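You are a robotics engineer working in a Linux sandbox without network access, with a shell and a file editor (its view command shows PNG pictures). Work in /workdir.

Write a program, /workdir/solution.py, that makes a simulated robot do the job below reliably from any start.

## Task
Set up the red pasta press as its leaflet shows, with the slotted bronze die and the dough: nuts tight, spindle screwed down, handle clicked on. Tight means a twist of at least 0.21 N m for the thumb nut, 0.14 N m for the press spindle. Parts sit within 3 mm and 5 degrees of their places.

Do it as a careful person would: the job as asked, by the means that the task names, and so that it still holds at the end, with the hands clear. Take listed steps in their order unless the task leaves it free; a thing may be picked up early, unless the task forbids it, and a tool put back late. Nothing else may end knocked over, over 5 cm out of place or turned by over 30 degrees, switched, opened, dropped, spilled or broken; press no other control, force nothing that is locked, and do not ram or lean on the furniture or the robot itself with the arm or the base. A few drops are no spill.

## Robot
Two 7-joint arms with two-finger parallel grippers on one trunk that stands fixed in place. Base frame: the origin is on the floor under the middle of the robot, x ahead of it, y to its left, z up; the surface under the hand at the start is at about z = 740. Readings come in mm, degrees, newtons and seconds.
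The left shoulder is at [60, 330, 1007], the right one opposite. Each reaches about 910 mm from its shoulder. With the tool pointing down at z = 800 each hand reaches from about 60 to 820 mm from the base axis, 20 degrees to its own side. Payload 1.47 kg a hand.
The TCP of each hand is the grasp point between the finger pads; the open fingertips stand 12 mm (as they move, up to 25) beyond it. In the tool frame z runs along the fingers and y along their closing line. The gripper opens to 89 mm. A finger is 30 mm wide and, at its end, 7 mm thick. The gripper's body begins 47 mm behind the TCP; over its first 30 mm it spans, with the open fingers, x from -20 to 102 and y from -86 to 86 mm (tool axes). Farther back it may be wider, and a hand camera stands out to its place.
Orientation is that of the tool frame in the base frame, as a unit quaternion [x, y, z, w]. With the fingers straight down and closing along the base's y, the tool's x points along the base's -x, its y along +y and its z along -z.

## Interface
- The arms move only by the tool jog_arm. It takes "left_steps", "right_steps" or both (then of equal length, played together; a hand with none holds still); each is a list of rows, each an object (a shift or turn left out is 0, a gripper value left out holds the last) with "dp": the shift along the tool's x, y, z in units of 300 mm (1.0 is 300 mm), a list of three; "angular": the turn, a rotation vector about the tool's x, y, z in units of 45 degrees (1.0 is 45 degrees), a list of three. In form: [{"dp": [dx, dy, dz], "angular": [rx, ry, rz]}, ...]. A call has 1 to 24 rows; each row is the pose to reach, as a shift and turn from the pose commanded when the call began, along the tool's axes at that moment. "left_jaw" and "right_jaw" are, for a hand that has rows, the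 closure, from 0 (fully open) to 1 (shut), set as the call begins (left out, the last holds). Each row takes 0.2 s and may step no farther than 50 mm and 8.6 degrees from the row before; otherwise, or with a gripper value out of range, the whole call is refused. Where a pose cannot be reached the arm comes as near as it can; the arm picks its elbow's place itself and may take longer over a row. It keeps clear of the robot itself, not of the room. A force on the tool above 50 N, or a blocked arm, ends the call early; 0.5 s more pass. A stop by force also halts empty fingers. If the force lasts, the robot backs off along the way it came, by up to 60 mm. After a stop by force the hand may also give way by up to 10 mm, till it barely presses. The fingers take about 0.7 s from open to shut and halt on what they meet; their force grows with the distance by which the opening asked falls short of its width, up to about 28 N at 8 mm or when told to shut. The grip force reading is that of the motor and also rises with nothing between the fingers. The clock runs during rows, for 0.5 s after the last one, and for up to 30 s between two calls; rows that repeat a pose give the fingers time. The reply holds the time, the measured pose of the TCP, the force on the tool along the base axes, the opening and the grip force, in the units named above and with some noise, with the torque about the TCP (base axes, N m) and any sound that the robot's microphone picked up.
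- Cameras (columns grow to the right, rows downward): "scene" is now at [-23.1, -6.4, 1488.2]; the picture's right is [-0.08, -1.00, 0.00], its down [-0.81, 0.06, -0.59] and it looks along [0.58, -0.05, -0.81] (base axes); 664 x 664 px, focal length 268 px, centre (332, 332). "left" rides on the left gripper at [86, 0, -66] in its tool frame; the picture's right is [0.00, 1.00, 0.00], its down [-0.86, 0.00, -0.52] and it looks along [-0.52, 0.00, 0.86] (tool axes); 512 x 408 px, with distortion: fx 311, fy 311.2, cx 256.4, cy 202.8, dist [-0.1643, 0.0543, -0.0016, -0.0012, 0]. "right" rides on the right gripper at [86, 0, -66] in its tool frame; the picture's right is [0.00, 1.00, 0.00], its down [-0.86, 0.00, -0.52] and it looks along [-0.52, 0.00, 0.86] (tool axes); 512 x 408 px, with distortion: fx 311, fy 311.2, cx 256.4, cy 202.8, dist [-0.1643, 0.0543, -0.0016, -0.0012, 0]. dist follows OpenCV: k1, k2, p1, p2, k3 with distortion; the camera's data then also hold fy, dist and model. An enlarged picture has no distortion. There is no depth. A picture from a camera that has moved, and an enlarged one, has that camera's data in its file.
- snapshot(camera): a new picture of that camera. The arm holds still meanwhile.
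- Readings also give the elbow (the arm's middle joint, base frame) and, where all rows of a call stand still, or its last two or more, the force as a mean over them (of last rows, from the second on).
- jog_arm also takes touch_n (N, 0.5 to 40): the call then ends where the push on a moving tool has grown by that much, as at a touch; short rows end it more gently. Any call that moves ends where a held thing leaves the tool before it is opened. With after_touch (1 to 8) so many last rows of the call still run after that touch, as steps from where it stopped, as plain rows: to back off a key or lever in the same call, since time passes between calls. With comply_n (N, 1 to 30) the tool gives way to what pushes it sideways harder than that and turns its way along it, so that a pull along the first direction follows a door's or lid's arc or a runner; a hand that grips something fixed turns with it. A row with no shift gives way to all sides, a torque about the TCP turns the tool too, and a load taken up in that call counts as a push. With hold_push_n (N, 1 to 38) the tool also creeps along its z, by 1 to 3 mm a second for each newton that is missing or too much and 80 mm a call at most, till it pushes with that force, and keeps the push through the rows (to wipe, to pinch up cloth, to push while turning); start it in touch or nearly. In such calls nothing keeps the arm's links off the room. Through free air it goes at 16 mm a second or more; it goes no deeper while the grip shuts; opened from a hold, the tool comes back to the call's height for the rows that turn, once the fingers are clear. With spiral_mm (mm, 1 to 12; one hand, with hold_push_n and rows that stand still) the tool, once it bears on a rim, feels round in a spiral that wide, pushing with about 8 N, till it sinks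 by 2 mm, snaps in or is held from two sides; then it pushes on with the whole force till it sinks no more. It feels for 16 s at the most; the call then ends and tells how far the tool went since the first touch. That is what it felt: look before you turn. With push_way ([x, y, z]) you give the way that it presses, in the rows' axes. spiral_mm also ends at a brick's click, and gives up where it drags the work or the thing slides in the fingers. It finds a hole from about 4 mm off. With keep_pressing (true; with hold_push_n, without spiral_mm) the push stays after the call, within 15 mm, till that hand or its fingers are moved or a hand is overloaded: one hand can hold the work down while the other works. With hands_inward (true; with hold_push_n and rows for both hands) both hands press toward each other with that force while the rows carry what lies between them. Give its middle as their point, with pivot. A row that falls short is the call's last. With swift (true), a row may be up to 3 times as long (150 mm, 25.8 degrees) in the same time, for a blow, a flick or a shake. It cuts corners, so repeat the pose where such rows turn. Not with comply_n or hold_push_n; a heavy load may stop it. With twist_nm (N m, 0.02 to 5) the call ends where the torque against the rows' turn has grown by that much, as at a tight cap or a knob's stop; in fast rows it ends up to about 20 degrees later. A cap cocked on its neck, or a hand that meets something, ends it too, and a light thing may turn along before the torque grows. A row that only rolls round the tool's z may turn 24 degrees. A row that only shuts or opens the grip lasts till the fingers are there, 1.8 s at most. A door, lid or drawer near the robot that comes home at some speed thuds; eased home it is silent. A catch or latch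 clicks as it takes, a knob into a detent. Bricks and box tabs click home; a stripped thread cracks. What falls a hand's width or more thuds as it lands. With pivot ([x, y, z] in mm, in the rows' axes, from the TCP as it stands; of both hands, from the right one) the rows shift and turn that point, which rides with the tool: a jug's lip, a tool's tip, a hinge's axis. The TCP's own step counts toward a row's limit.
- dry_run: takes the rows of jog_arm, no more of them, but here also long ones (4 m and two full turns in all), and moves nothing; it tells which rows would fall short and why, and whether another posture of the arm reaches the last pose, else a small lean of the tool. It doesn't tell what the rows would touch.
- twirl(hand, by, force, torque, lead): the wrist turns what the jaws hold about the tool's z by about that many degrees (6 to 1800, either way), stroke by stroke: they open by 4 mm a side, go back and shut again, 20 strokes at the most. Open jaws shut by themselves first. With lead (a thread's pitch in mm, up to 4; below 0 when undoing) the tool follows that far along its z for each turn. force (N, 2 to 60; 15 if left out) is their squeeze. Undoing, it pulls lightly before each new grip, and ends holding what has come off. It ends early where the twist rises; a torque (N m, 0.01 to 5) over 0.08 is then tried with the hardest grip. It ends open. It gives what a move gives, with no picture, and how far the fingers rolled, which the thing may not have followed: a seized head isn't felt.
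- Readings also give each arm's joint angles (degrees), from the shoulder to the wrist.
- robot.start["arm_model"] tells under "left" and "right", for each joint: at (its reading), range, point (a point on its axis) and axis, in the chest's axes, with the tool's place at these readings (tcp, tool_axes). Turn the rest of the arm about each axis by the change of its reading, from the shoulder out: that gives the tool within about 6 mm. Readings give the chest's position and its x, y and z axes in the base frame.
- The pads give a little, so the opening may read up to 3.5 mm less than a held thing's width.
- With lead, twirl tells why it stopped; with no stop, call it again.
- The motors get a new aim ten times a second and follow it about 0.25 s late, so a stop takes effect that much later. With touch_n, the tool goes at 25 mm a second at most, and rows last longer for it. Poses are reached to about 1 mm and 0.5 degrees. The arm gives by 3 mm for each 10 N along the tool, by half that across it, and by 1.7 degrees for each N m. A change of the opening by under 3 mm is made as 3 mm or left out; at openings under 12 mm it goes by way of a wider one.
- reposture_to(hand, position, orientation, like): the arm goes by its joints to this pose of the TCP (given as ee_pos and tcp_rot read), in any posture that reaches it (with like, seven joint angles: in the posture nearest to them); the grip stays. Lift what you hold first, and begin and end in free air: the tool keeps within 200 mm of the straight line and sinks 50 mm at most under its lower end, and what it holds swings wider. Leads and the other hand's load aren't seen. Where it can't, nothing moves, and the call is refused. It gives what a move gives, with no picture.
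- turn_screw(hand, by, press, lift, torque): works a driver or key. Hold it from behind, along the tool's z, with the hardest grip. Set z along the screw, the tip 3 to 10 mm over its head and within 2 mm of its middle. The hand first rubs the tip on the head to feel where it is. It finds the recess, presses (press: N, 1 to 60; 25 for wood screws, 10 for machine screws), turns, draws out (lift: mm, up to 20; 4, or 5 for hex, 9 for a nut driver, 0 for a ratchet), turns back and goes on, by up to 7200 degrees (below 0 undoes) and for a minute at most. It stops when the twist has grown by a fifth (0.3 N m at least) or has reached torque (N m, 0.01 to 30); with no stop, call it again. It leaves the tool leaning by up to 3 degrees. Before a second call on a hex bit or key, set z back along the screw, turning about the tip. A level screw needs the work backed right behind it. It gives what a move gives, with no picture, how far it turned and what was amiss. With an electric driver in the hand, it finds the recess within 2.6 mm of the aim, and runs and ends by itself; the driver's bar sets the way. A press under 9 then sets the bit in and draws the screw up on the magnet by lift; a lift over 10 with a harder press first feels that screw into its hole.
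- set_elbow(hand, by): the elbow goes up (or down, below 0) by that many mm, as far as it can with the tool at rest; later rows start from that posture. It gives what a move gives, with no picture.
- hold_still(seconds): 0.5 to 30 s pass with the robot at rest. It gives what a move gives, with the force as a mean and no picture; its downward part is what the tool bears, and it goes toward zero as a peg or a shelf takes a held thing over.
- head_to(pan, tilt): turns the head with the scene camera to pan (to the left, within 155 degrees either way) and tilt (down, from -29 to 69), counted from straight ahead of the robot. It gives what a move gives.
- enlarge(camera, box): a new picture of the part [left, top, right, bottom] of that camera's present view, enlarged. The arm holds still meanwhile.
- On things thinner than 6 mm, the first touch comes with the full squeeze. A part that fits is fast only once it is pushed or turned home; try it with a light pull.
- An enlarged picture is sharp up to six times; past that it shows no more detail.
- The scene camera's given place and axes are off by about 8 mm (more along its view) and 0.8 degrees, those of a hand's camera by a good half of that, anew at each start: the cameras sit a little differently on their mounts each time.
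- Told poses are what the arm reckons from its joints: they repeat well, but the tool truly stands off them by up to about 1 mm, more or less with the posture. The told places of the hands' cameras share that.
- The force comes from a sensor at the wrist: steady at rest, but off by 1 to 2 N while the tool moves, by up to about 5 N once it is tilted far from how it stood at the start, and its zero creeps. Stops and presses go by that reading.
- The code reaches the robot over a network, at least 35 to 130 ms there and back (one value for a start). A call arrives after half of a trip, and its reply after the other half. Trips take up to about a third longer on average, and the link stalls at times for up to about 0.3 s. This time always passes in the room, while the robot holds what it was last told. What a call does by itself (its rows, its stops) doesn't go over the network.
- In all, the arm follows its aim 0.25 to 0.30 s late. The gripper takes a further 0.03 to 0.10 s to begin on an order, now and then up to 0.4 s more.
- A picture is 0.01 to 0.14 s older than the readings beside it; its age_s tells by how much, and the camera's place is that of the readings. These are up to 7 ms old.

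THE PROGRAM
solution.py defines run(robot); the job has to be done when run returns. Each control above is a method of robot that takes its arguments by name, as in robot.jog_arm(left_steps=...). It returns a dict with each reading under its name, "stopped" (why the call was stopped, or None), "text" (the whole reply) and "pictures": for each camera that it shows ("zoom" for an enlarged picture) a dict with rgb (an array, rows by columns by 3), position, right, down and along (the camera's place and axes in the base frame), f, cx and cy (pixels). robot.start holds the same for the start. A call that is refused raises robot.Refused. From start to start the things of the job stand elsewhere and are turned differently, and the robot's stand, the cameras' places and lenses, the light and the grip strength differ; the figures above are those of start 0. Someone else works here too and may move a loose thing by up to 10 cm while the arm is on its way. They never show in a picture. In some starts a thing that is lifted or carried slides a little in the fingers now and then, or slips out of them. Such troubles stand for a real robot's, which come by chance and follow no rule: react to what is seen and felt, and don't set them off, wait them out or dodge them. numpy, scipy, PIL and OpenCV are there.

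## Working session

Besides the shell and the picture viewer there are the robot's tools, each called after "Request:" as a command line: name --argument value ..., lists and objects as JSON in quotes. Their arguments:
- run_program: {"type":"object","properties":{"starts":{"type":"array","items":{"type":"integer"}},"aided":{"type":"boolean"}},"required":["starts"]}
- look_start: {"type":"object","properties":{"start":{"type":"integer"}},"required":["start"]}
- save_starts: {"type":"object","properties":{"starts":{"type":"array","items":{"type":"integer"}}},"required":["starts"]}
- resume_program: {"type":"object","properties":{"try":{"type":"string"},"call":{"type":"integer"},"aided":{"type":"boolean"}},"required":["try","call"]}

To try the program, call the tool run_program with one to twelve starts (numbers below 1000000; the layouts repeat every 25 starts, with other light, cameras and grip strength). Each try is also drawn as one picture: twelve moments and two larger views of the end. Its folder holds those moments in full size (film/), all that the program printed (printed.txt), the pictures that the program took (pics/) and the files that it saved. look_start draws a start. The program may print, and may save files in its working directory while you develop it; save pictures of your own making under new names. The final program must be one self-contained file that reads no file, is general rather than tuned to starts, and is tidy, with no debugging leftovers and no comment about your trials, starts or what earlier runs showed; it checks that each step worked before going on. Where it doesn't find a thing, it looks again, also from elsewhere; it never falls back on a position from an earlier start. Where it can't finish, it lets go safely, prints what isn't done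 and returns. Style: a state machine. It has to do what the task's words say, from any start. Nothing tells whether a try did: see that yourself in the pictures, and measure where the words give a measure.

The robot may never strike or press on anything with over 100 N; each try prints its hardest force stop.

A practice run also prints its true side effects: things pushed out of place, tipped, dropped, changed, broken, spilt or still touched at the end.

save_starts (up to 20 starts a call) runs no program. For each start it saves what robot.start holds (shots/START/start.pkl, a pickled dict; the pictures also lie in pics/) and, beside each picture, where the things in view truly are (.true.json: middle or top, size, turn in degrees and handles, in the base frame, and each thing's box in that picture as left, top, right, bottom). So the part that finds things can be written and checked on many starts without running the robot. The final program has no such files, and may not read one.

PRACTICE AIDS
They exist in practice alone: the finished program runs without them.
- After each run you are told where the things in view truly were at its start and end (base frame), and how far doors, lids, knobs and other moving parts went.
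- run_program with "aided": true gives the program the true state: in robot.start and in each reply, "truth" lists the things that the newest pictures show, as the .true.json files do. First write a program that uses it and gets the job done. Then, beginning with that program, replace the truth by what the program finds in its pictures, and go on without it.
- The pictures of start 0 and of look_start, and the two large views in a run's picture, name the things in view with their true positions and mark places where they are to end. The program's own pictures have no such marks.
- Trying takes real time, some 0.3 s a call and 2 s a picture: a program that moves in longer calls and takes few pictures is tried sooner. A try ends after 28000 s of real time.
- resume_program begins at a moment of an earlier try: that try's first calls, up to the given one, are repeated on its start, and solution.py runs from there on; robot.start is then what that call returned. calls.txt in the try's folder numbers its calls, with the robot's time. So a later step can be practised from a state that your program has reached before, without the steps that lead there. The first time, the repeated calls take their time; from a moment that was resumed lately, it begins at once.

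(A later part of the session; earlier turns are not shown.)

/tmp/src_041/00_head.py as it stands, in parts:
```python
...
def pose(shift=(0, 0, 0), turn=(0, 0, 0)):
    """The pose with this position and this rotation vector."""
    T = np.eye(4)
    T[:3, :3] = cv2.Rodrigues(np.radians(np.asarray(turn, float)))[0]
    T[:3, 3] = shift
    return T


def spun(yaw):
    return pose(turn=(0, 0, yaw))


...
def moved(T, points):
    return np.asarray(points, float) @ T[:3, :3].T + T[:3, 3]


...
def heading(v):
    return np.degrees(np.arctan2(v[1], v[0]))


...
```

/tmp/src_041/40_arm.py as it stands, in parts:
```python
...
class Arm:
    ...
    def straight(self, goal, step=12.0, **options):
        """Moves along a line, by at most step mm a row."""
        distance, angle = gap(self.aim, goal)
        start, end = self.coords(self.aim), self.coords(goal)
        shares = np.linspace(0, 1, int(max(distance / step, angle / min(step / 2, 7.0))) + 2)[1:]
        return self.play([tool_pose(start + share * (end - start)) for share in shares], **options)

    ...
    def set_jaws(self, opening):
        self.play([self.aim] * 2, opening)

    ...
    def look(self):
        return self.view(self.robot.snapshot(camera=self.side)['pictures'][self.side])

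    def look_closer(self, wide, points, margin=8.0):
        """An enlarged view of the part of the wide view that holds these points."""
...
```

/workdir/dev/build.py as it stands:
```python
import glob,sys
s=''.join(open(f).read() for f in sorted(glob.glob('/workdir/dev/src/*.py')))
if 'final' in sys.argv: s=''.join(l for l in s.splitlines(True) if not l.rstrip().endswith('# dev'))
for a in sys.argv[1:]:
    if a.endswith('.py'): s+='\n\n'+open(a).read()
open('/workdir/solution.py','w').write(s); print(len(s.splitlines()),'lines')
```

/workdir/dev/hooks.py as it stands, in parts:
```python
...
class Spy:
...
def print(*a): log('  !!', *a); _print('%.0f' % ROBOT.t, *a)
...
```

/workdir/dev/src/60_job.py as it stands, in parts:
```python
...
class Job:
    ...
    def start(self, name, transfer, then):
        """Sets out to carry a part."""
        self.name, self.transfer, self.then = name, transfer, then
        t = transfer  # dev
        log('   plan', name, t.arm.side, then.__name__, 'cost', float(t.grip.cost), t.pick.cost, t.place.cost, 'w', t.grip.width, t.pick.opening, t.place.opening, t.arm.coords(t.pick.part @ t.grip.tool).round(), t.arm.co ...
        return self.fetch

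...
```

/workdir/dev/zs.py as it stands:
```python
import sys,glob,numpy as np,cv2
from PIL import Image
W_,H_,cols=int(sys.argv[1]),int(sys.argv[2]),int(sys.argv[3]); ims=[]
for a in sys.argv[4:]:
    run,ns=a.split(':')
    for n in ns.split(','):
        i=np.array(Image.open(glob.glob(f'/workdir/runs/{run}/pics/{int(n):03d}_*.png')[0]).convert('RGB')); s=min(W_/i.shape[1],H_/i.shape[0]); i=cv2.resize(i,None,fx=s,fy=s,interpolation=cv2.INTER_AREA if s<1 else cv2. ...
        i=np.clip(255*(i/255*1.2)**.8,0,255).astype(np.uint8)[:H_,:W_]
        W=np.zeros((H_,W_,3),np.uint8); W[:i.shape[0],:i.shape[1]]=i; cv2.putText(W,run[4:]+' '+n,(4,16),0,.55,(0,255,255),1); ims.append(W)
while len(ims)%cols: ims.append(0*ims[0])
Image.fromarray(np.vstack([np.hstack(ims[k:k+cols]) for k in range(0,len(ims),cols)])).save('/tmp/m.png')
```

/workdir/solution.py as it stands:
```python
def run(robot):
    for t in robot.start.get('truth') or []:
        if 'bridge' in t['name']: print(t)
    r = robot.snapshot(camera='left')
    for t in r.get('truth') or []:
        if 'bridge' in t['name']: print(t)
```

```bash
cd /workdir/dev; cat > exp_face.py <<'E'
def run(robot):
    global ROBOT
    ROBOT = Spy(robot); ROBOT.start.setdefault('chest position', (0.1, -0.1, 1007.2))
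    J = Job(ROBOT); arm = J.arms[0]
    arm.camera.shift, arm.camera.turn = np.array([7.57, -1.15, -8.56]), np.array([-0.1, 0.37, 0.33])
    t = [t for t in robot.start['truth'] if 'bridge' in t['name']][0]; print(t)
    B = pose((*t['centre'][:2], TABLE), (0, 0, t['yaw']))
    if (inv(B) @ arm.tcp)[0, 0] < 0: B = B @ spun(180)
    arm.set_jaws(OPEN)
    for shift, lean in ((0, 0), (-40, 0), (-70, 0), (-70, -20)):
        T = pose(moved(B, (shift, 0, 45 if lean == 0 else 55))) @ spun(heading(B[:, 0]) + 180) @ pose(turn=(0, lean, 0)) @ DOWN
        arm.straight(T)
        wide = arm.look()
        for x in (0, 55, 68):
            arm.look_closer(wide, moved(B, [(x + a, b, 14) for a in (-7, 7) for b in (-12, 12)]), 3.0)
E
python3 build.py hooks.py exp_face.py
```

```text
1988 lines
```

Request:
resume_program --try "043_start16" --call 217 --aided true

```text
start 16: the program ran to its end; ended at 486 s after 21 calls; force stops 0; side effects: none; picture: runs/045_start16/film.png
truly, at the start (base frame, mm): slotted bronze die middle [590.0, 202.0, 749.0], turned 114.0 degrees; press barrel middle [677.0, 205.0, 777.0], turned -62.0 degrees; pasta dough middle [434.0, -157.0, 765.0], turned 164.0 degrees; press piston middle [474.0, -66.0, 754.0], turned 156.0 degrees; press bridge middle [519.0, 84.0, 747.0], turned -117.0 degrees; thumb nut middle [572.0, -79.0, 773.0], turned 85.0 degrees; thumb nut middle [567.0, -138.0, 773.0], turned 85.0 degrees; press spindle middle [352.0, 42.0, 752.0], turned -163.0 degrees; press handle middle [709.0, -122.0, 781.0], turned -95.0 degrees; four-hole die middle [495.0, 230.0, 749.0], turned -90.0 degrees; smoked duck chunk middle [499.0, 324.0, 762.0], turned 87.0 degrees; smoked duck chunk middle [573.0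, 324.0, 762.0], turned 77.0 degrees; smoked duck chunk middle [536.0, 376.0, 762.0], turned -103.0 degrees; press parts block middle [639.0, -115.0, 758.0], turned -95.0 degrees
truly, at the end (base frame, mm): press barrel middle [641.0, 40.0, 859.0], turned -102.0 degrees; press piston middle [642.0, 40.0, 896.0], turned 165.0 degrees; press bridge middle [490.0, 105.0, 747.0], turned -146.0 degrees; thumb nut middle [572.0, -79.0, 773.0], turned 85.0 degrees; thumb nut middle [567.0, -138.0, 773.0], turned 85.0 degrees; press spindle middle [352.0, 42.0, 752.0], turned -163.0 degrees; press handle middle [709.0, -122.0, 781.0], turned -95.0 degrees; four-hole die middle [495.0, 230.0, 749.0], turned -90.0 degrees; smoked duck chunk middle [499.0, 324.0, 762.0], turned 87.0 degrees; press parts block middle [639.0, -115.0, 758.0], turned -95.0 degrees; smoked duck chunk middle [536.0, 376.0, 762.0], turned -103.0 degrees; narrow walnut board middle [610.0, 350.0, 745.0], turned -90.0 degrees; smoked duck chunk middle [610.0, 376.0, 762.0], turned 104.0 degrees; pasta press leaflet middle [864.0, 65.0, 873.0], turned -89.0 degrees
0 {'name': 'press bridge', 'centre': [490.0, 105.0, 747.0], 'size': [140.0, 28.0, 14.0], 'yaw': -146.0, 'tilt': 180, 'foot_top_z': [740.0, 754.0]}
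```

Request:
resume_program --try "043_start16" --call 171 --aided true

```text
start 16: the program ran to its end; ended at 365 s after 21 calls; force stops 0; side effects: none; picture: runs/046_start16/film.png
truly, at the start (base frame, mm): slotted bronze die middle [590.0, 202.0, 749.0], turned 114.0 degrees; press barrel middle [677.0, 205.0, 777.0], turned -62.0 degrees; pasta dough middle [434.0, -157.0, 765.0], turned 164.0 degrees; press piston middle [474.0, -66.0, 754.0], turned 156.0 degrees; press bridge middle [519.0, 84.0, 747.0], turned -117.0 degrees; thumb nut middle [572.0, -79.0, 773.0], turned 85.0 degrees; thumb nut middle [567.0, -138.0, 773.0], turned 85.0 degrees; press spindle middle [352.0, 42.0, 752.0], turned -163.0 degrees; press handle middle [709.0, -122.0, 781.0], turned -95.0 degrees; four-hole die middle [495.0, 230.0, 749.0], turned -90.0 degrees; smoked duck chunk middle [499.0, 324.0, 762.0], turned 87.0 degrees; smoked duck chunk middle [573.0, 324.0, 762.0], turned 77.0 degrees; smoked duck chunk middle [536.0, 376.0, 762.0], turned -103.0 degrees; press parts block middle [639.0, -115.0, 758.0], turned -95.0 degrees
truly, at the end (base frame, mm): press barrel middle [641.0, 40.0, 859.0], turned -102.0 degrees; press piston middle [642.0, 40.0, 896.0], turned 165.0 degrees; press bridge middle [519.0, 84.0, 747.0], turned -117.0 degrees; thumb nut middle [572.0, -79.0, 773.0], turned 85.0 degrees; thumb nut middle [567.0, -138.0, 773.0], turned 85.0 degrees; press spindle middle [352.0, 42.0, 752.0], turned -163.0 degrees; press handle middle [709.0, -122.0, 781.0], turned -95.0 degrees; four-hole die middle [495.0, 230.0, 749.0], turned -90.0 degrees; smoked duck chunk middle [573.0, 324.0, 762.0], turned 77.0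 degrees; smoked duck chunk middle [499.0, 324.0, 762.0], turned 87.0 degrees; halved shallot middle [647.0, 324.0, 760.0], turned 90.0 degrees; narrow walnut board middle [610.0, 350.0, 745.0], turned -90.0 degrees; smoked duck chunk middle [536.0, 376.0, 762.0], turned -103.0 degrees; smoked duck chunk middle [610.0, 376.0, 762.0], turned 104.0 degrees; halved shallot middle [721.0, 324.0, 760.0], turned -170.0 degrees; halved shallot middle [684.0, 376.0, 760.0], turned 140.0 degrees
0 {'name': 'press bridge', 'centre': [519.0, 84.0, 747.0], 'size': [140.0, 28.0, 14.0], 'yaw': -117.0, 'tilt': 0, 'foot_top_z': [740.0, 754.0]}
```

```bash
cd /workdir/dev; ls /workdir/runs/045_start16/pics/*.png | xargs -n1 basename | tr '\n' ' '; echo; ls /workdir/runs/046_start16/pics/*.png | xargs -n1 basename | tr '\n' ' '
```

```text
253_zoom.png 256_left.png 257_zoom.png 258_zoom.png 259_zoom.png 261_left.png 262_zoom.png 263_zoom.png 264_zoom.png 266_left.png 267_zoom.png 268_zoom.png 269_zoom.png 271_left.png 272_zoom.png 273_zoom.png 274_zoom.png 
202_zoom.png 205_left.png 206_zoom.png 207_zoom.png 208_zoom.png 210_left.png 211_zoom.png 212_zoom.png 213_zoom.png 215_left.png 216_zoom.png 217_zoom.png 218_zoom.png 220_left.png 221_zoom.png 222_zoom.png 223_zoom.png 
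```

```bash
cd /workdir/dev; python3 zs.py 512 408 4 046_start16:206,207,208,216 045_start16:257,258,259,267 046_start16:211,217,221,222 045_start16:262,268,272,273
```

```text
(no output)
```

View /tmp/m.png

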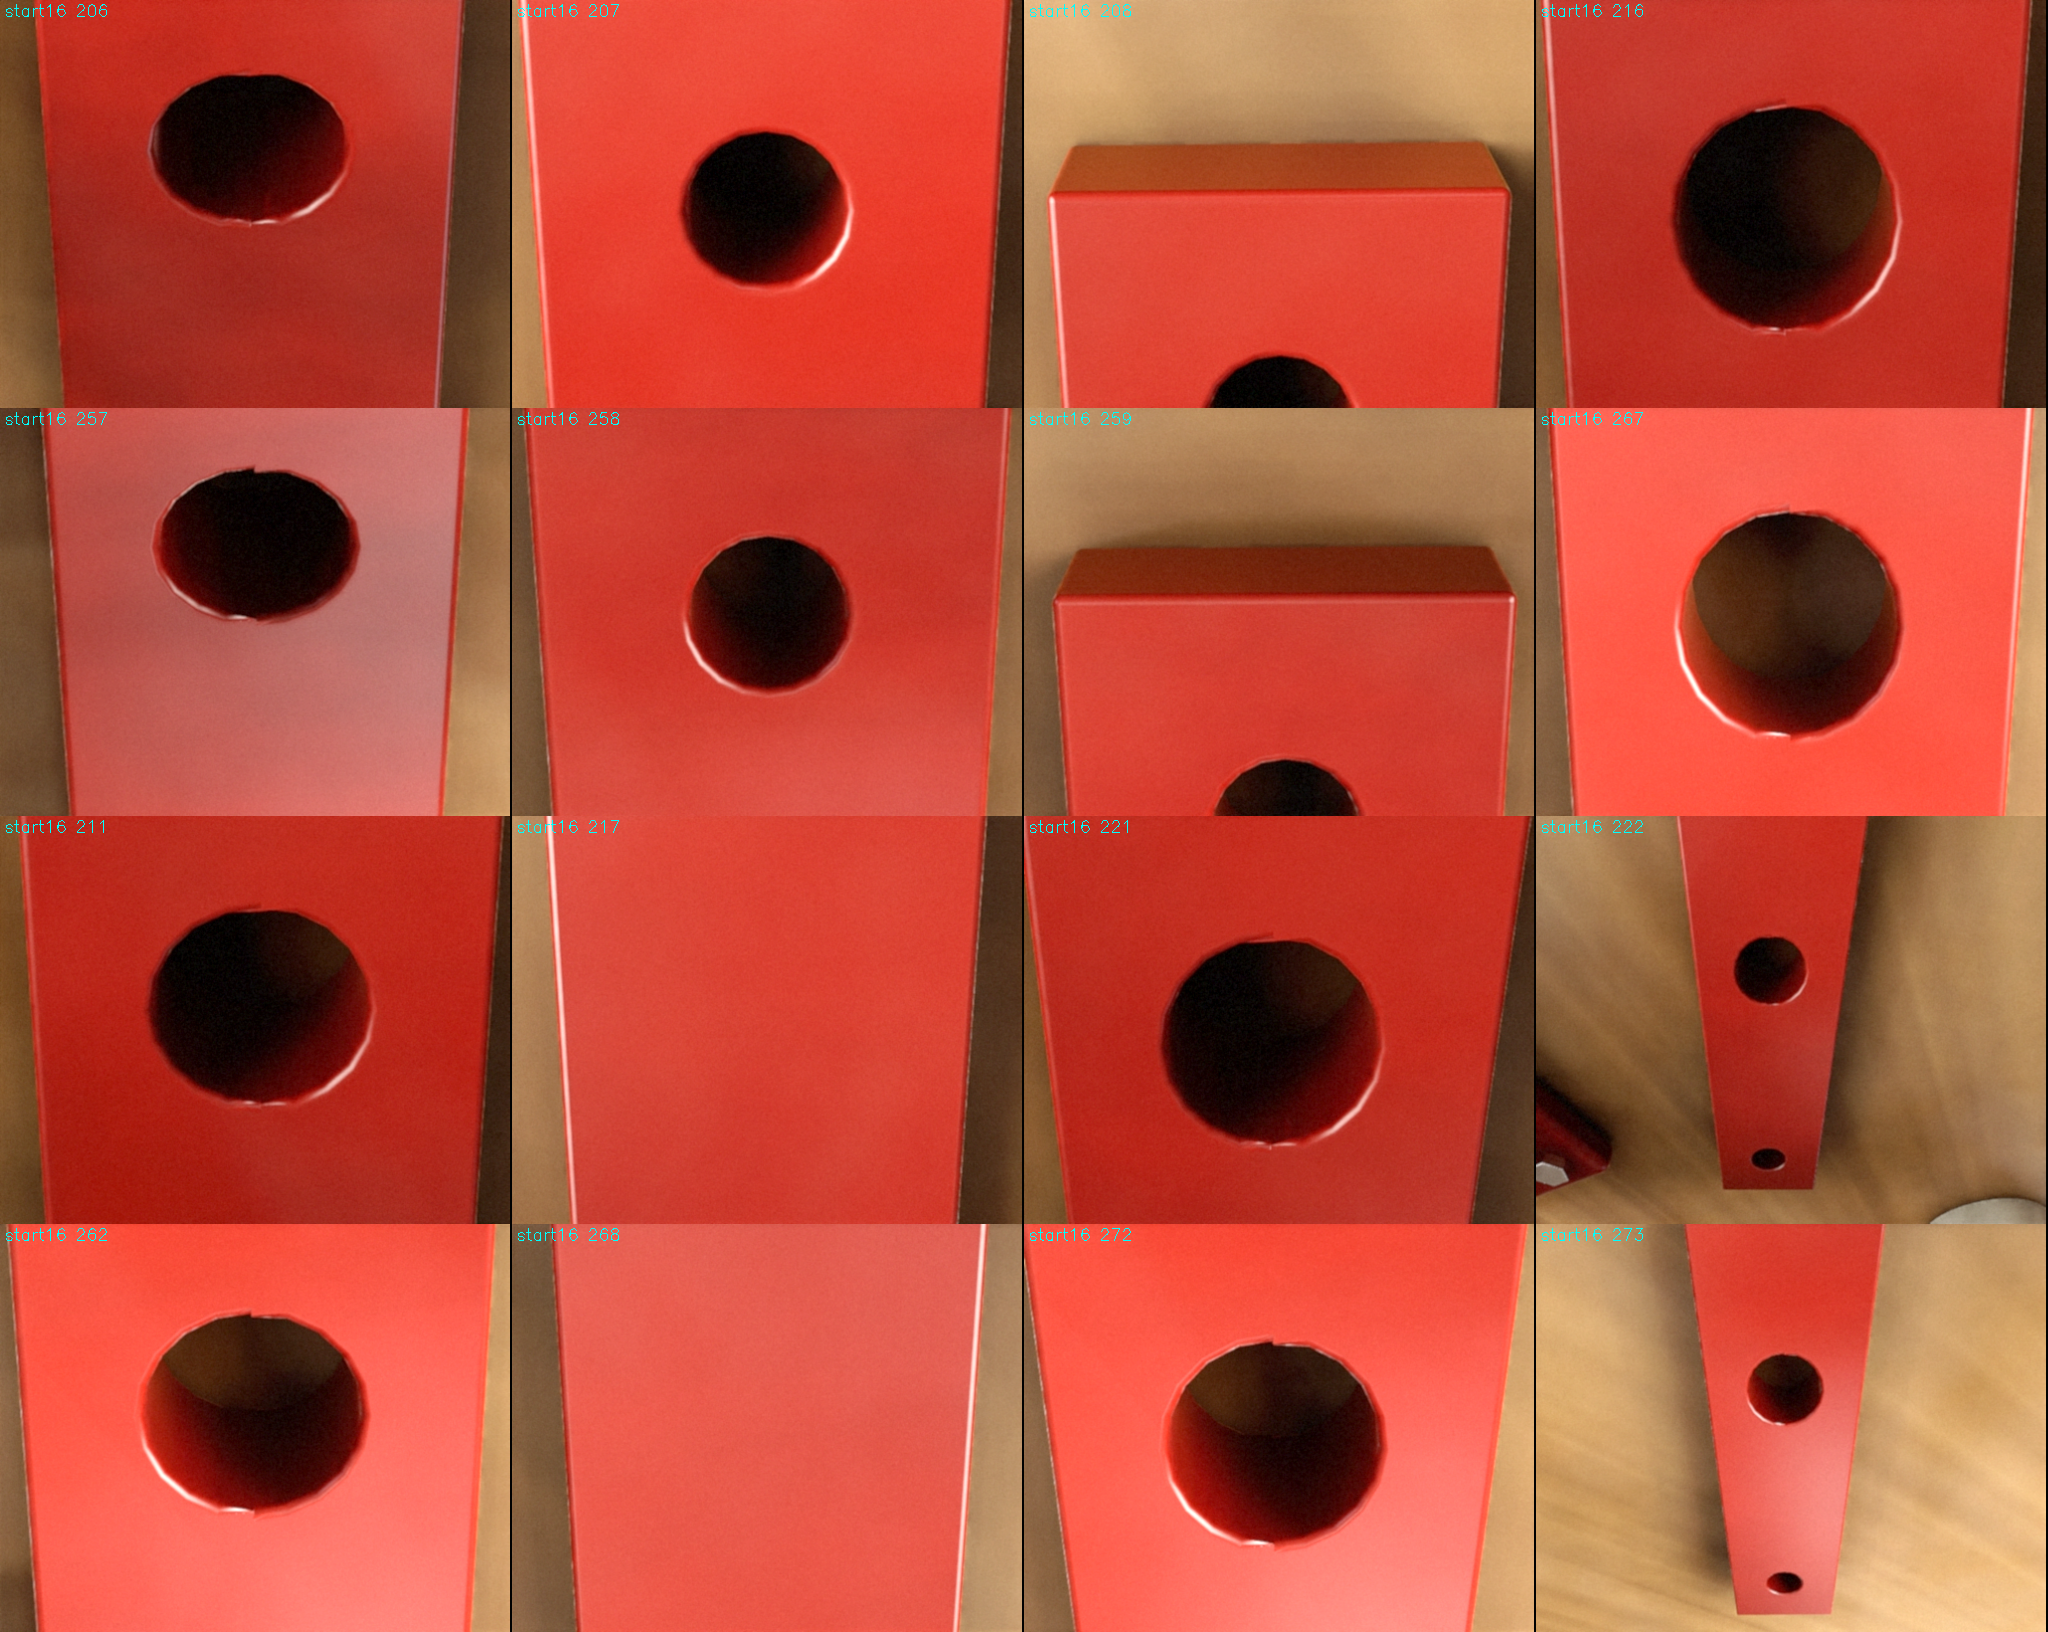

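```bash
cd /workdir/runs; for r in 03[3-8]_* 040_* 041_* 043_*; do if ! grep -q "exp_slip\|SLIP\|def drop" $r/solution.py; then echo "$r: $(grep -h 'left the tool\|slipped out' $r/printed.txt | sed 's/^[0-9]* //; s/: .*row \([0-9]*\).*/@\1/; s/: it has.*/@meas/' | tr '\n' ',')"; fi; done; cat /workdir/dev/exp_slip.py; cat /workdir/dev/exp_drop.py | head -30; grep -h -A8 "   seat" 040_start132/log.txt 041_start154/log.txt | grep -B3 -A8 "stroke" | tail -60 | cut -c1-150
```

```text
033_start50: piston@5,second nut@6,
033_start51: barrel@14,piston@14,second nut@6,
033_start53: 
033_start55: 
033_start57: 
033_start59: 
034_start75: die: left the tool (hook),piston: left the tool (hook),bridge@9,first nut: left the tool (hook),second nut@12,second nut@10,
034_start77: barrel: left the tool (hook),first nut: left the tool (hook),
034_start79: die: left the tool (hook),barrel: left the tool (hook),first nut: left the tool (hook),
034_start80: die: left the tool (hook),second nut@6,handle: left the tool (hook),
034_start82: die@5,barrel: left the tool (hook),barrel@10,second nut: left the tool (hook),second nut@14,handle: left the tool (hook),
034_start85: die: left the tool (hook),dough@meas,second nut: left the tool (hook),second nut@7,
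035_start75: die: left the tool (hook),piston: left the tool (hook),first nut: left the tool (hook),handle@8,second nut@5,
035_start77: barrel: left the tool (hook),first nut: left the tool (hook),handle: left the tool (hook),
035_start79: die: left the tool (hook),
035_start81: die: left the tool (hook),second nut: left the tool (hook),spindle: left the tool (hook),
035_start83: first nut: left the tool (hook),
035_start86: die: left the tool (hook),
036_start100: die@20,
036_start76: spindle@10,
036_start78: 
036_start84: 
036_start86: spindle@6,
036_start87: 
037_start101: 
037_start102: 
037_start104: 
037_start105: 
037_start107: 
037_start108: 
038_start103: die@10,die@9,barrel: left the tool (hook),bridge@15,bridge@7,first nut: left the tool (hook),
038_start105: die: left the tool (hook),first nut: left the tool (hook),handle: left the tool (hook),
038_start109: second nut: left the tool (hook),spindle: left the tool (hook),handle: left the tool (hook),
038_start110: die: left the tool (hook),first nut: left the tool (hook),handle: left the tool (hook),
038_start111: dough@meas,first nut: left the tool (hook),handle: left the tool (hook),
038_start112: piston: left the tool (hook),first nut: left the tool (hook),spindle: left the tool (hook),
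040_start126: 
040_start128: 
040_start130: 
040_start131: 
040_start132: handle@10,
040_start133: 
041_start132: bridge@20,first nut@6,
041_start134: 
041_start135: 
041_start136: 
041_start137: 
041_start154: dough@meas,
043_start13: bridge@20,handle@6,
043_start14: 
043_start15: 
043_start16: bridge@14,spindle@8,spindle@5,
043_start17: bridge@15,spindle@14,
043_start18: 
_travel, _play = Job.travel, Arm.play
DROPPED, PLAN = set(), {}
def travel(self, arm, goal, opening=None):
    if not PLAN:
        rng = np.random.default_rng(int(abs(ROBOT.start['left_ee_pos'][0] * 1000)))
        PLAN.update({n: rng.uniform(0.25, 0.95) for n in list(rng.choice(['first nut', 'second nut'], 1)) + list(rng.choice(['piston', 'spindle', 'handle', 'die', 'dough', 'barrel'], 2, replace=False))})
        log('  drops', PLAN)
    if self.grip is not None and arm is self.arm and self.name in PLAN and self.name not in DROPPED and self.then == self.seat:
        DROPPED.add(self.name)
        def play(poses, opening=None, **k):
            del arm.play
            arm.play(poses[:1 + int(PLAN[self.name] * len(poses))]); w = arm.width
            log('  DROP', self.name, self.held_pose()[:3, 3], tilt_of(self.held_pose()))
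            arm.set_jaws(w + 10); arm.set_jaws(DOUGH_SQUEEZE if self.shape is DOUGH else 0)
            if self.shape is not DOUGH: raise Trouble('left the tool (hook)')
            arm.play(poses[int(PLAN[self.name] * len(poses)):])
        arm.play = play
    _travel(self, arm, goal, opening)
Job.travel = travel
ALL = list(STEPS)
class Spy2(Spy):
    truth = {}
    def __getattr__(self, name):
        f = Spy.__getattr__(self, name)
        def call(**k):
            r = f(**k)
            for t in r.get('truth') or []: self.truth[t['name']] = t
            return r
        return call
def tell(name):
    for k, t in ROBOT.truth.items():
        if name.split()[-1] in k and 'four' not in k: log('  TRUE', {a: b for a, b in t.items() if a not in ('boxes', 'box', 'handles', 'size')})
def run(robot):
    global ROBOT
    ROBOT = Spy2(robot); J = Job(ROBOT)
    rng = np.random.default_rng(int(abs(robot.start['left_ee_pos'][0] * 1000)))
    forced = FORCED
    try:
        J.survey()
        for name in ORDER:
            STEPS[:] = sorted([s._replace(guide='press') for s in ALL], key=lambda s: s.name != name)
            J.done, J.name, J.troubles, J.fetches = 0, name, 0, 0
            log('=====', name)
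            try:
                if name in forced:
                    for tilts in forced[name]:
                        here = source(J.table, name)
                        t = cheapest(plan_transfer(J.arms, grips_for(name), [here, stop]) for d in (0, 6) for stop in stopovers(J.table, name, tilts, d))
                        if not t: raise Trouble('cannot force')
   stroke 89.87 False 187.99 [-0.3, -1.4, 0.3] [0.13, -0.05, 0.16] -> [-0.3, 0.3, 2.6] [0.13, 0.06, 0.01] 
   pull 3.69 [1.0, 0.8, -0.1]
   pull 6.17 [0.8, 0.5, 0.0]
   in hand 0.31 0.31 [0.34, 0.08, -0.0] [0.01, 0.37, 0.01] w 27.5 [-0.6, -1.5, -1.6]
   seat (1.2, 0) [-0.57, 0.3]
   touch 1.28 [-0.5, 0.2, 0.9]
   press 0.9 [-1.0, 0.0, 2.9]
   press 0.9 [-2.7, -0.6, 5.0]
   stroke 89.19 False 186.9 [-3.3, -2.1, 3.4] [0.1, 0.07, 0.16] -> [8.2, 5.3, 1.8] [0.14, 0.11, 0.18] 
   pull -0.37 [8.5, 5.8, 0.9]
   pull -0.37 [8.3, 5.6, -1.7]
   pull -0.35 [8.3, 5.4, -5.9]
   pull -0.4 [8.1, 5.2, -8.4]
--
   seat (0, 0) [0.21, -0.94]
   touch 0.2 [0.1, 0.2, 0.7]
292.1 fasten die  [call 119]
--
--
   seat (0, 0) [0.56, 0.21]
   touch 0.06 [-0.2, -0.2, 0.6]
   stroke 90.03 False 197.06 [-0.4, -0.4, 0.4] [-0.01, -0.04, 0.01] -> [2.0, -3.5, 0.1] [0.04, -0.02, 0.04] 
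   pull -0.16 [1.4, -3.1, -2.6]
   pull -0.16 [1.1, -3.1, -5.1]
   pull -0.16 [1.5, -3.5, -7.4]
663.6 fasten first nut  [call 308]
663.6 screw first nut  [call 308]
   screw left 2.06 0.5 150 [688.0, 44.0, 958.0, 5.0, -6.0, 220.0]
--
   seat (0, 0) [0.18, -0.54]
   touch -0.2 [-0.2, 0.0, 0.6]
   stroke 89.59 False 196.8 [0.0, 0.0, -0.2] [-0.05, 0.02, -0.02] -> [0.3, 0.0, -0.1] [0.01, 0.03, -0.03] heard: thud
   pull -0.49 [-2.0, -0.5, -3.7]
   pull -0.4 [-2.4, -0.4, -10.3]
1023.8 fasten second nut  [call 480]
1023.8 screw second nut  [call 480]
   screw right 1.05 0.0 300 [690.0, -65.0, 956.0, -0.0, -0.0, 350.0]
   grasp 0.72 w 27.6 28.0 [0.1, -0.7, -0.1]
--
   seat (0, 0) [0.42, 0.47]
   touch 5.4 [-0.3, -0.4, 1.1]
   stroke 90.29 False 191.4 [0.4, -0.5, 0.2] [0.05, 0.01, 0.05] -> [-1.0, 0.4, 3.3] [0.09, 0.02, 0.0] 
   pull 5.71 [-0.8, -0.5, 0.1]
   pull 8.69 [-0.4, -0.2, -0.2]
   in hand 0.28 0.36 [-2.17, 0.02, 4.37] [-0.01, 2.78, -0.01] w 27.6 [0.1, -0.2, -1.0]
1361.0 rethink spindle  [call 626]
1361.0 seat spindle  [call 626]
   carry 5 25.0
--
   seat (0, 0) [0.22, 0.34]
   touch -1.24 [0.0, -0.1, 1.6]
   stroke 90.01 False 184.76 [0.5, -0.3, 0.1] [0.02, 0.06, 0.04] -> [5.6, -1.3, -0.9] [-0.02, 0.03, 0.07] 
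   pull -1.55 [5.0, -1.7, -1.6]
   pull -1.49 [5.4, -2.1, -5.2]
   pull -1.55 [5.5, -2.3, -7.4]
1388.3 fasten spindle  [call 643]
1388.3 screw spindle  [call 643]
   screw right 2.8 0.0 120 [689.0, -13.0, 982.0, 15.0, -3.0, 260.0]
--
   seat (0, 0) [-0.4, -0.79]
```

```bash
cd /workdir/runs; grep -l "spindle: it does not go in" */printed.txt */log.txt 2>/dev/null | tr '\n' ' '; echo; for r in 02[6-9]_* 03*_* 04[01]_*; do [ -f $r/log.txt ] && awk -v r=$r '/^[0-9.]+ seat spindle/{f=1;next} /^[0-9]/{f=0} f&&/   touch/{s=s" "$2} END{if(s!="")print r,s}' $r/log.txt; done | awk '{n[NF-1]++; for(i=2;i<=NF;i++) if($i<-3.5) print "deep",$0} END{for(k in n) print k" aims:",n[k]}'; cat /workdir/dev/ed.py; cat /workdir/dev/t12.py | head -20
```

```text
025_start3/printed.txt 030_start27/printed.txt 033_start59/printed.txt 043_start16/printed.txt 025_start3/log.txt 030_start27/log.txt 033_start59/log.txt 
deep 030_start27  -8.05 -8.3 -8.09 -0.34 -8.15 0.71 1.6 1.82 -8.07 -7.03 1.59
deep 030_start27  -8.05 -8.3 -8.09 -0.34 -8.15 0.71 1.6 1.82 -8.07 -7.03 1.59
deep 030_start27  -8.05 -8.3 -8.09 -0.34 -8.15 0.71 1.6 1.82 -8.07 -7.03 1.59
deep 030_start27  -8.05 -8.3 -8.09 -0.34 -8.15 0.71 1.6 1.82 -8.07 -7.03 1.59
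deep 030_start27  -8.05 -8.3 -8.09 -0.34 -8.15 0.71 1.6 1.82 -8.07 -7.03 1.59
deep 030_start27  -8.05 -8.3 -8.09 -0.34 -8.15 0.71 1.6 1.82 -8.07 -7.03 1.59
deep 033_start59  1.05 0.53 0.2 0.79 2.06 1.86 -6.62 -7.17 -7.92 -8.68 -8.17 -8.17 -8.54 -8.28 -8.04 -8.3 -7.62 -8.27 -7.97 -8.72 -0.33
deep 033_start59  1.05 0.53 0.2 0.79 2.06 1.86 -6.62 -7.17 -7.92 -8.68 -8.17 -8.17 -8.54 -8.28 -8.04 -8.3 -7.62 -8.27 -7.97 -8.72 -0.33
deep 033_start59  1.05 0.53 0.2 0.79 2.06 1.86 -6.62 -7.17 -7.92 -8.68 -8.17 -8.17 -8.54 -8.28 -8.04 -8.3 -7.62 -8.27 -7.97 -8.72 -0.33
deep 033_start59  1.05 0.53 0.2 0.79 2.06 1.86 -6.62 -7.17 -7.92 -8.68 -8.17 -8.17 -8.54 -8.28 -8.04 -8.3 -7.62 -8.27 -7.97 -8.72 -0.33
deep 033_start59  1.05 0.53 0.2 0.79 2.06 1.86 -6.62 -7.17 -7.92 -8.68 -8.17 -8.17 -8.54 -8.28 -8.04 -8.3 -7.62 -8.27 -7.97 -8.72 -0.33
deep 033_start59  1.05 0.53 0.2 0.79 2.06 1.86 -6.62 -7.17 -7.92 -8.68 -8.17 -8.17 -8.54 -8.28 -8.04 -8.3 -7.62 -8.27 -7.97 -8.72 -0.33
deep 033_start59  1.05 0.53 0.2 0.79 2.06 1.86 -6.62 -7.17 -7.92 -8.68 -8.17 -8.17 -8.54 -8.28 -8.04 -8.3 -7.62 -8.27 -7.97 -8.72 -0.33
deep 033_start59  1.05 0.53 0.2 0.79 2.06 1.86 -6.62 -7.17 -7.92 -8.68 -8.17 -8.17 -8.54 -8.28 -8.04 -8.3 -7.62 -8.27 -7.97 -8.72 -0.33
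deep 033_start59  1.05 0.53 0.2 0.79 2.06 1.86 -6.62 -7.17 -7.92 -8.68 -8.17 -8.17 -8.54 -8.28 -8.04 -8.3 -7.62 -8.27 -7.97 -8.72 -0.33
deep 033_start59  1.05 0.53 0.2 0.79 2.06 1.86 -6.62 -7.17 -7.92 -8.68 -8.17 -8.17 -8.54 -8.28 -8.04 -8.3 -7.62 -8.27 -7.97 -8.72 -0.33
deep 033_start59  1.05 0.53 0.2 0.79 2.06 1.86 -6.62 -7.17 -7.92 -8.68 -8.17 -8.17 -8.54 -8.28 -8.04 -8.3 -7.62 -8.27 -7.97 -8.72 -0.33
deep 033_start59  1.05 0.53 0.2 0.79 2.06 1.86 -6.62 -7.17 -7.92 -8.68 -8.17 -8.17 -8.54 -8.28 -8.04 -8.3 -7.62 -8.27 -7.97 -8.72 -0.33
deep 033_start59  1.05 0.53 0.2 0.79 2.06 1.86 -6.62 -7.17 -7.92 -8.68 -8.17 -8.17 -8.54 -8.28 -8.04 -8.3 -7.62 -8.27 -7.97 -8.72 -0.33
deep 033_start59  1.05 0.53 0.2 0.79 2.06 1.86 -6.62 -7.17 -7.92 -8.68 -8.17 -8.17 -8.54 -8.28 -8.04 -8.3 -7.62 -8.27 -7.97 -8.72 -0.33
1 aims: 56
2 aims: 6
3 aims: 2
11 aims: 1
21 aims: 1
def sub(f,a,b,n=1):
    f=f if '/' in f or f.endswith('.py') else [x for x in __import__('glob').glob('/workdir/dev/src/*.py') if f in x.split('/')[-1]][0]
    s=open(f).read(); assert s.count(a)>=1,(f,a); open(f,'w').write(s.replace(a,b) if n==0 else s.replace(a,b,n))
def between(f,a,b,new):
    f=[x for x in __import__('glob').glob('/workdir/dev/src/*.py') if f in x.split('/')[-1]][0]
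    s=open(f).read(); i=s.index(a); j=s.index(b,i) if b else len(s); open(f,'w').write(s[:i]+new+s[j:])
from dv import *
class Fake:
    Refused=KeyError
    start=pickle.load(open('/workdir/shots/1/start.pkl','rb'))
def stock(s):
    S=data.survey(s); J=Job(Fake); C=[a.camera for a in J.arms]; vs=[mk(p,c) for k,c in zip(S,C) for p in S[k]]
    J.table.learn(C,vs); J.table.take_stock(vs,['press']); J.table.refine(C,vs)
    pickle.dump((J.table.things,[(x.place,x.half) for x in J.table.fixed],J.table.clutter),open(f'/workdir/dev/stock{s}.pkl','wb'))
if __name__=='__main__':
  import io,contextlib
  for s in map(int,sys.argv[1:]):
    t0=time.time(); f=io.StringIO()
    with contextlib.redirect_stdout(f): stock(s)
    th=pickle.load(open(f'/workdir/dev/stock{s}.pkl','rb'))[0]; tr=data.truth(s); line=''
    for l in f.getvalue().splitlines():
        n=[k for k in SHAPES if l.startswith('  found '+k+' ')][0]; sc=l.split(n)[1].split()[0]
        c=[t['centre'] for t in tr if n.split()[-1] in t['name'] and ('four' in t['name'])==(n=='spare die')]
        e=min(norm(moved(th[n],SHAPES[n].middle)-x) for x in c) if n in th and c and n not in('press','block') else 0
        line+=f" {n[:4]} {sc[1:]}"+(' MISSING' if n not in th else f' ERR{e:.0f}' if e>3 else '')
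    print(s,line,'%.0fs'%(time.time()-t0),flush=True)
```

```bash
cd /workdir/runs; for r in 030_start27 033_start59 025_start3; do echo == $r; cat $r/printed.txt | cut -c1-120 | head -12; grep "plan bridge\|found bridge" $r/log.txt | cut -c1-160; done; awk '/^[0-9.]+ (seat|fetch|put_down|rethink) spindle/{f=1} f' 033_start59/log.txt | grep -v "pull\|press\|stroke" | cut -c1-170 | head -90
```

```text
== 030_start27
2671 spindle: it does not go in
3038 spindle: it does not get tight
3395 spindle: it does not get tight
3743 spindle: it does not get tight
3753 Not done: spindle, handle
  found bridge 0.25 [462.9, 120.61, 747.0] [0.0, -0.0, 1.0] 0.25 [0.25, 0.11]
   plan bridge left seat cost 0.0 0.19 0.22 w 28 44 44 [463.0, 121.0, 767.0, 0.0, 0.0, 208.0] [639.0, 90.0, 942.0, 0.0, 0.0, 90.0]
== 033_start59
154 barrel: it is not where it was
1666 spindle: it does not go in
2112 The press is set up.
  found bridge 0.22 [434.47, 54.23, 747.0] [0.0, -0.0, 1.0] 0.22 [0.23, 0.12]
  found bridge 0.24 [434.51, 54.36, 747.0] [0.0, -0.0, 1.0] 0.24 [0.24, 0.13, 0.11]
   plan bridge left seat cost 0.0 0.1 0.21 w 28 44 44 [435.0, 54.0, 767.0, 0.0, 0.0, 175.0] [640.0, 41.0, 942.0, 0.0, 0.0, 90.0]
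== 025_start3
120 die: it is not in the fingers as it should be
676 second nut: it is not where it was
1149 spindle: it does not go in
1152 spindle: stopped in row 5 (left hand): the held thing left the tool; the commanded pose is now the measured one
1279 spindle: stopped in row 3 (left hand): the held thing left the tool; the commanded pose is now the measured one
1375 spindle: stopped in row 5 (left hand): the held thing left the tool; the commanded pose is now the measured one
1382 Not done: spindle, handle
  found bridge 0.27 [721.97, 113.13, 747.0] [0.0, -0.0, 1.0] 0.27
  found bridge 0.26 [722.1, 112.97, 747.0] [0.0, 0.0, 1.0] 0.26
   plan bridge left seat cost 6.95 0.43 0.21 w 28 44 44 [735.0, 170.0, 767.0, -0.0, 0.0, 257.0] [640.0, 33.0, 942.0, 0.0, 0.0, 90.0]
1098.3 fetch spindle  [call 514]
   look 0.19 [-0.23, 1.46, -0.0] [0.0, 0.0, -0.14]
   rival 0.07 81.0
   rival 0.13 94.0
   rival 0.06 94.0
   grasp 1.25 w 11.5 27.7 [1.9, 0.5, 2.0]
1120.6 seat spindle  [call 522]
   carry 46 25.0
   in hand 0.12 0.17 [1.02, 0.7, -1.57] [-0.01, -10.83, 0.01] w 11.5 [0.9, 0.8, -1.0]
1132.3 rethink spindle  [call 527]
1132.3 seat spindle  [call 527]
   carry 6 25.0
   in hand 0.16 0.16 [0.1, -0.39, -0.0] [-0.01, -0.02, 0.01] w 11.5 [0.7, 0.3, -1.0]
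   seat (0, 0) [-0.83, -0.28]
   touch 1.05 [2.0, 0.0, 0.3]
   in hand 0.15 0.15 [-0.36, 0.01, -0.0] [0.0, 0.13, -0.0] w 11.5 [0.7, 0.3, -1.0]
   seat (1.2, 0) [-0.07, -0.14]
   touch 0.53 [-0.5, 0.3, 0.3]
   in hand 0.19 0.19 [-0.66, 0.32, 0.0] [0.12, -0.51, -0.08] w 11.5 [0.8, 0.4, -1.1]
   seat (-1.2, 0) [-0.11, -0.24]
   touch 0.2 [0.7, -0.4, 0.1]
   in hand 0.15 0.15 [-0.95, -0.41, 0.0] [0.01, -0.52, -0.01] w 11.1 [0.6, 0.4, -0.9]
   seat (0, 1.2) [-0.53, -0.36]
   touch 0.79 [0.6, -1.7, -0.3]
   in hand 0.17 0.17 [-1.03, 0.05, 0.0] [-0.02, -0.37, 0.01] w 11.1 [0.5, 0.3, -1.0]
   seat (0, -1.2) [-0.09, -0.23]
   touch 2.06 [0.4, -0.4, 0.3]
   in hand 0.14 0.14 [2.63, -0.04, -0.0] [0.01, 0.43, -0.0] w 11.1 [0.4, 0.1, -1.1]
   seat (2.4, 0) [-0.36, -0.24]
   touch 1.86 [-0.7, 0.8, 1.3]
   in hand 0.06 0.17 [4.32, -1.45, 5.59] [0.1, -13.46, -0.05] w 11.1 [0.7, 0.2, -0.9]
1275.8 rethink spindle  [call 621]
1275.8 seat spindle  [call 621]
   carry 42 25.0
   in hand 0.12 0.18 [1.37, 1.52, -5.25] [-0.03, -10.62, 0.01] w 11.1 [0.7, 0.1, -1.1]
1287.2 rethink spindle  [call 626]
1287.2 seat spindle  [call 626]
   carry 38 27.26
   in hand 0.16 0.16 [-0.36, 0.18, -0.0] [-0.02, -0.26, 0.0] w 11.1 [0.5, -0.2, -1.0]
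   seat (0, 0) [0.35, -0.38]
   touch -6.62 [0.0, 0.2, 2.0]
   in hand 0.16 0.16 [-0.05, -0.33, -0.0] [0.01, 0.18, -0.0] w 11.1 [0.5, 0.0, -1.1]
   seat (1.2, 0) [0.31, -0.43]
   touch -7.17 [0.1, -0.1, 0.4]
   in hand 0.07 0.19 [3.11, -0.0, 3.25] [0.03, 12.63, -0.01] w 11.1 [0.4, 0.1, -1.0]
1343.5 rethink spindle  [call 657]
1343.5 seat spindle  [call 657]
   carry 7 25.0
   in hand 0.01 0.15 [3.58, 0.05, 14.96] [-0.01, 4.36, 0.0] w 11.1 [0.4, 0.0, -0.8]
1346.4 rethink spindle  [call 660]
1346.4 seat spindle  [call 660]
   carry 43 25.0
   in hand 0.08 0.12 [5.34, 3.99, -2.83] [0.07, 1.26, -0.04] w 11.1 [0.8, 0.2, -1.2]
1358.0 rethink spindle  [call 665]
1358.0 seat spindle  [call 665]
   carry 41 25.43
   in hand 0.09 0.09 [-1.05, -2.14, 0.0] [-0.03, 0.77, 0.02] w 11.1 [0.5, 0.2, -1.0]
   seat (0, 0) [-0.5, 0.04]
   touch -7.92 [0.1, -0.2, 0.1]
   in hand 0.08 0.13 [4.79, -1.12, -2.73] [0.08, 2.61, -0.04] w 11.1 [0.3, 0.0, -1.0]
1393.3 rethink spindle  [call 685]
1393.3 seat spindle  [call 685]
   carry 6 25.34
   in hand 0.09 0.09 [0.08, 0.02, -0.0] [0.03, -0.1, -0.02] w 11.1 [0.7, 0.4, -0.9]
   seat (0, 0) [0.08, -0.34]
   touch -8.68 [-0.1, 0.2, 0.0]
   in hand 0.11 0.11 [0.08, -1.37, -0.0] [-0.08, -0.01, 0.05] w 11.1 [0.5, 0.4, -0.9]
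   seat (1.2, 0) [-0.25, -0.6]
   touch -8.17 [-0.1, -0.4, 0.1]
   in hand 0.09 0.09 [-0.07, 0.56, -0.0] [-0.06, -0.18, 0.04] w 11.1 [0.5, 0.1, -0.8]
   seat (-1.2, 0) [-0.56, -0.63]
   touch -8.17 [0.4, 0.2, 0.2]
   in hand 0.11 0.11 [-0.07, -2.11, -0.0] [-0.03, -0.32, 0.02] w 11.1 [0.7, 0.2, -0.9]
   seat (0, 1.2) [0.22, -0.49]
   touch -8.54 [-0.2, 0.1, -0.1]
   in hand 0.1 0.1 [0.1, 1.86, -0.0] [-0.03, 0.13, 0.02] w 11.1 [0.6, 0.2, -0.9]
   seat (0, -1.2) [-0.4, -0.5]
   touch -8.28 [0.0, 0.0, 0.1]
   in hand 0.11 0.11 [-0.03, -1.01, -0.0] [0.14, -0.08, -0.08] w 11.1 [0.8, 0.1, -0.9]
   seat (2.4, 0) [0.08, -0.51]
   touch -8.04 [-0.2, 0.2, 0.0]
   in hand 0.13 0.13 [0.31, 1.77, -0.0] [0.01, 0.24, -0.01] w 11.1 [0.8, 0.1, -0.8]
   seat (-2.4, 0) [-0.86, -0.61]
   touch -8.3 [-0.2, 0.4, -0.2]
   in hand 0.11 0.11 [-0.0, -0.99, -0.0] [-0.05, -0.01, 0.03] w 11.1 [0.6, 0.5, -0.8]
   seat (1.5, 1.5) [0.04, -0.42]
   touch -7.62 [0.0, -0.2, 0.2]
   in hand 0.11 0.11 [0.2, 0.92, -0.0] [-0.02, 0.21, 0.01] w 11.1 [0.6, 0.3, -0.9]
   seat (-1.5, -1.5) [-0.46, -0.35]
   touch -8.27 [0.1, -0.1, 0.2]
```

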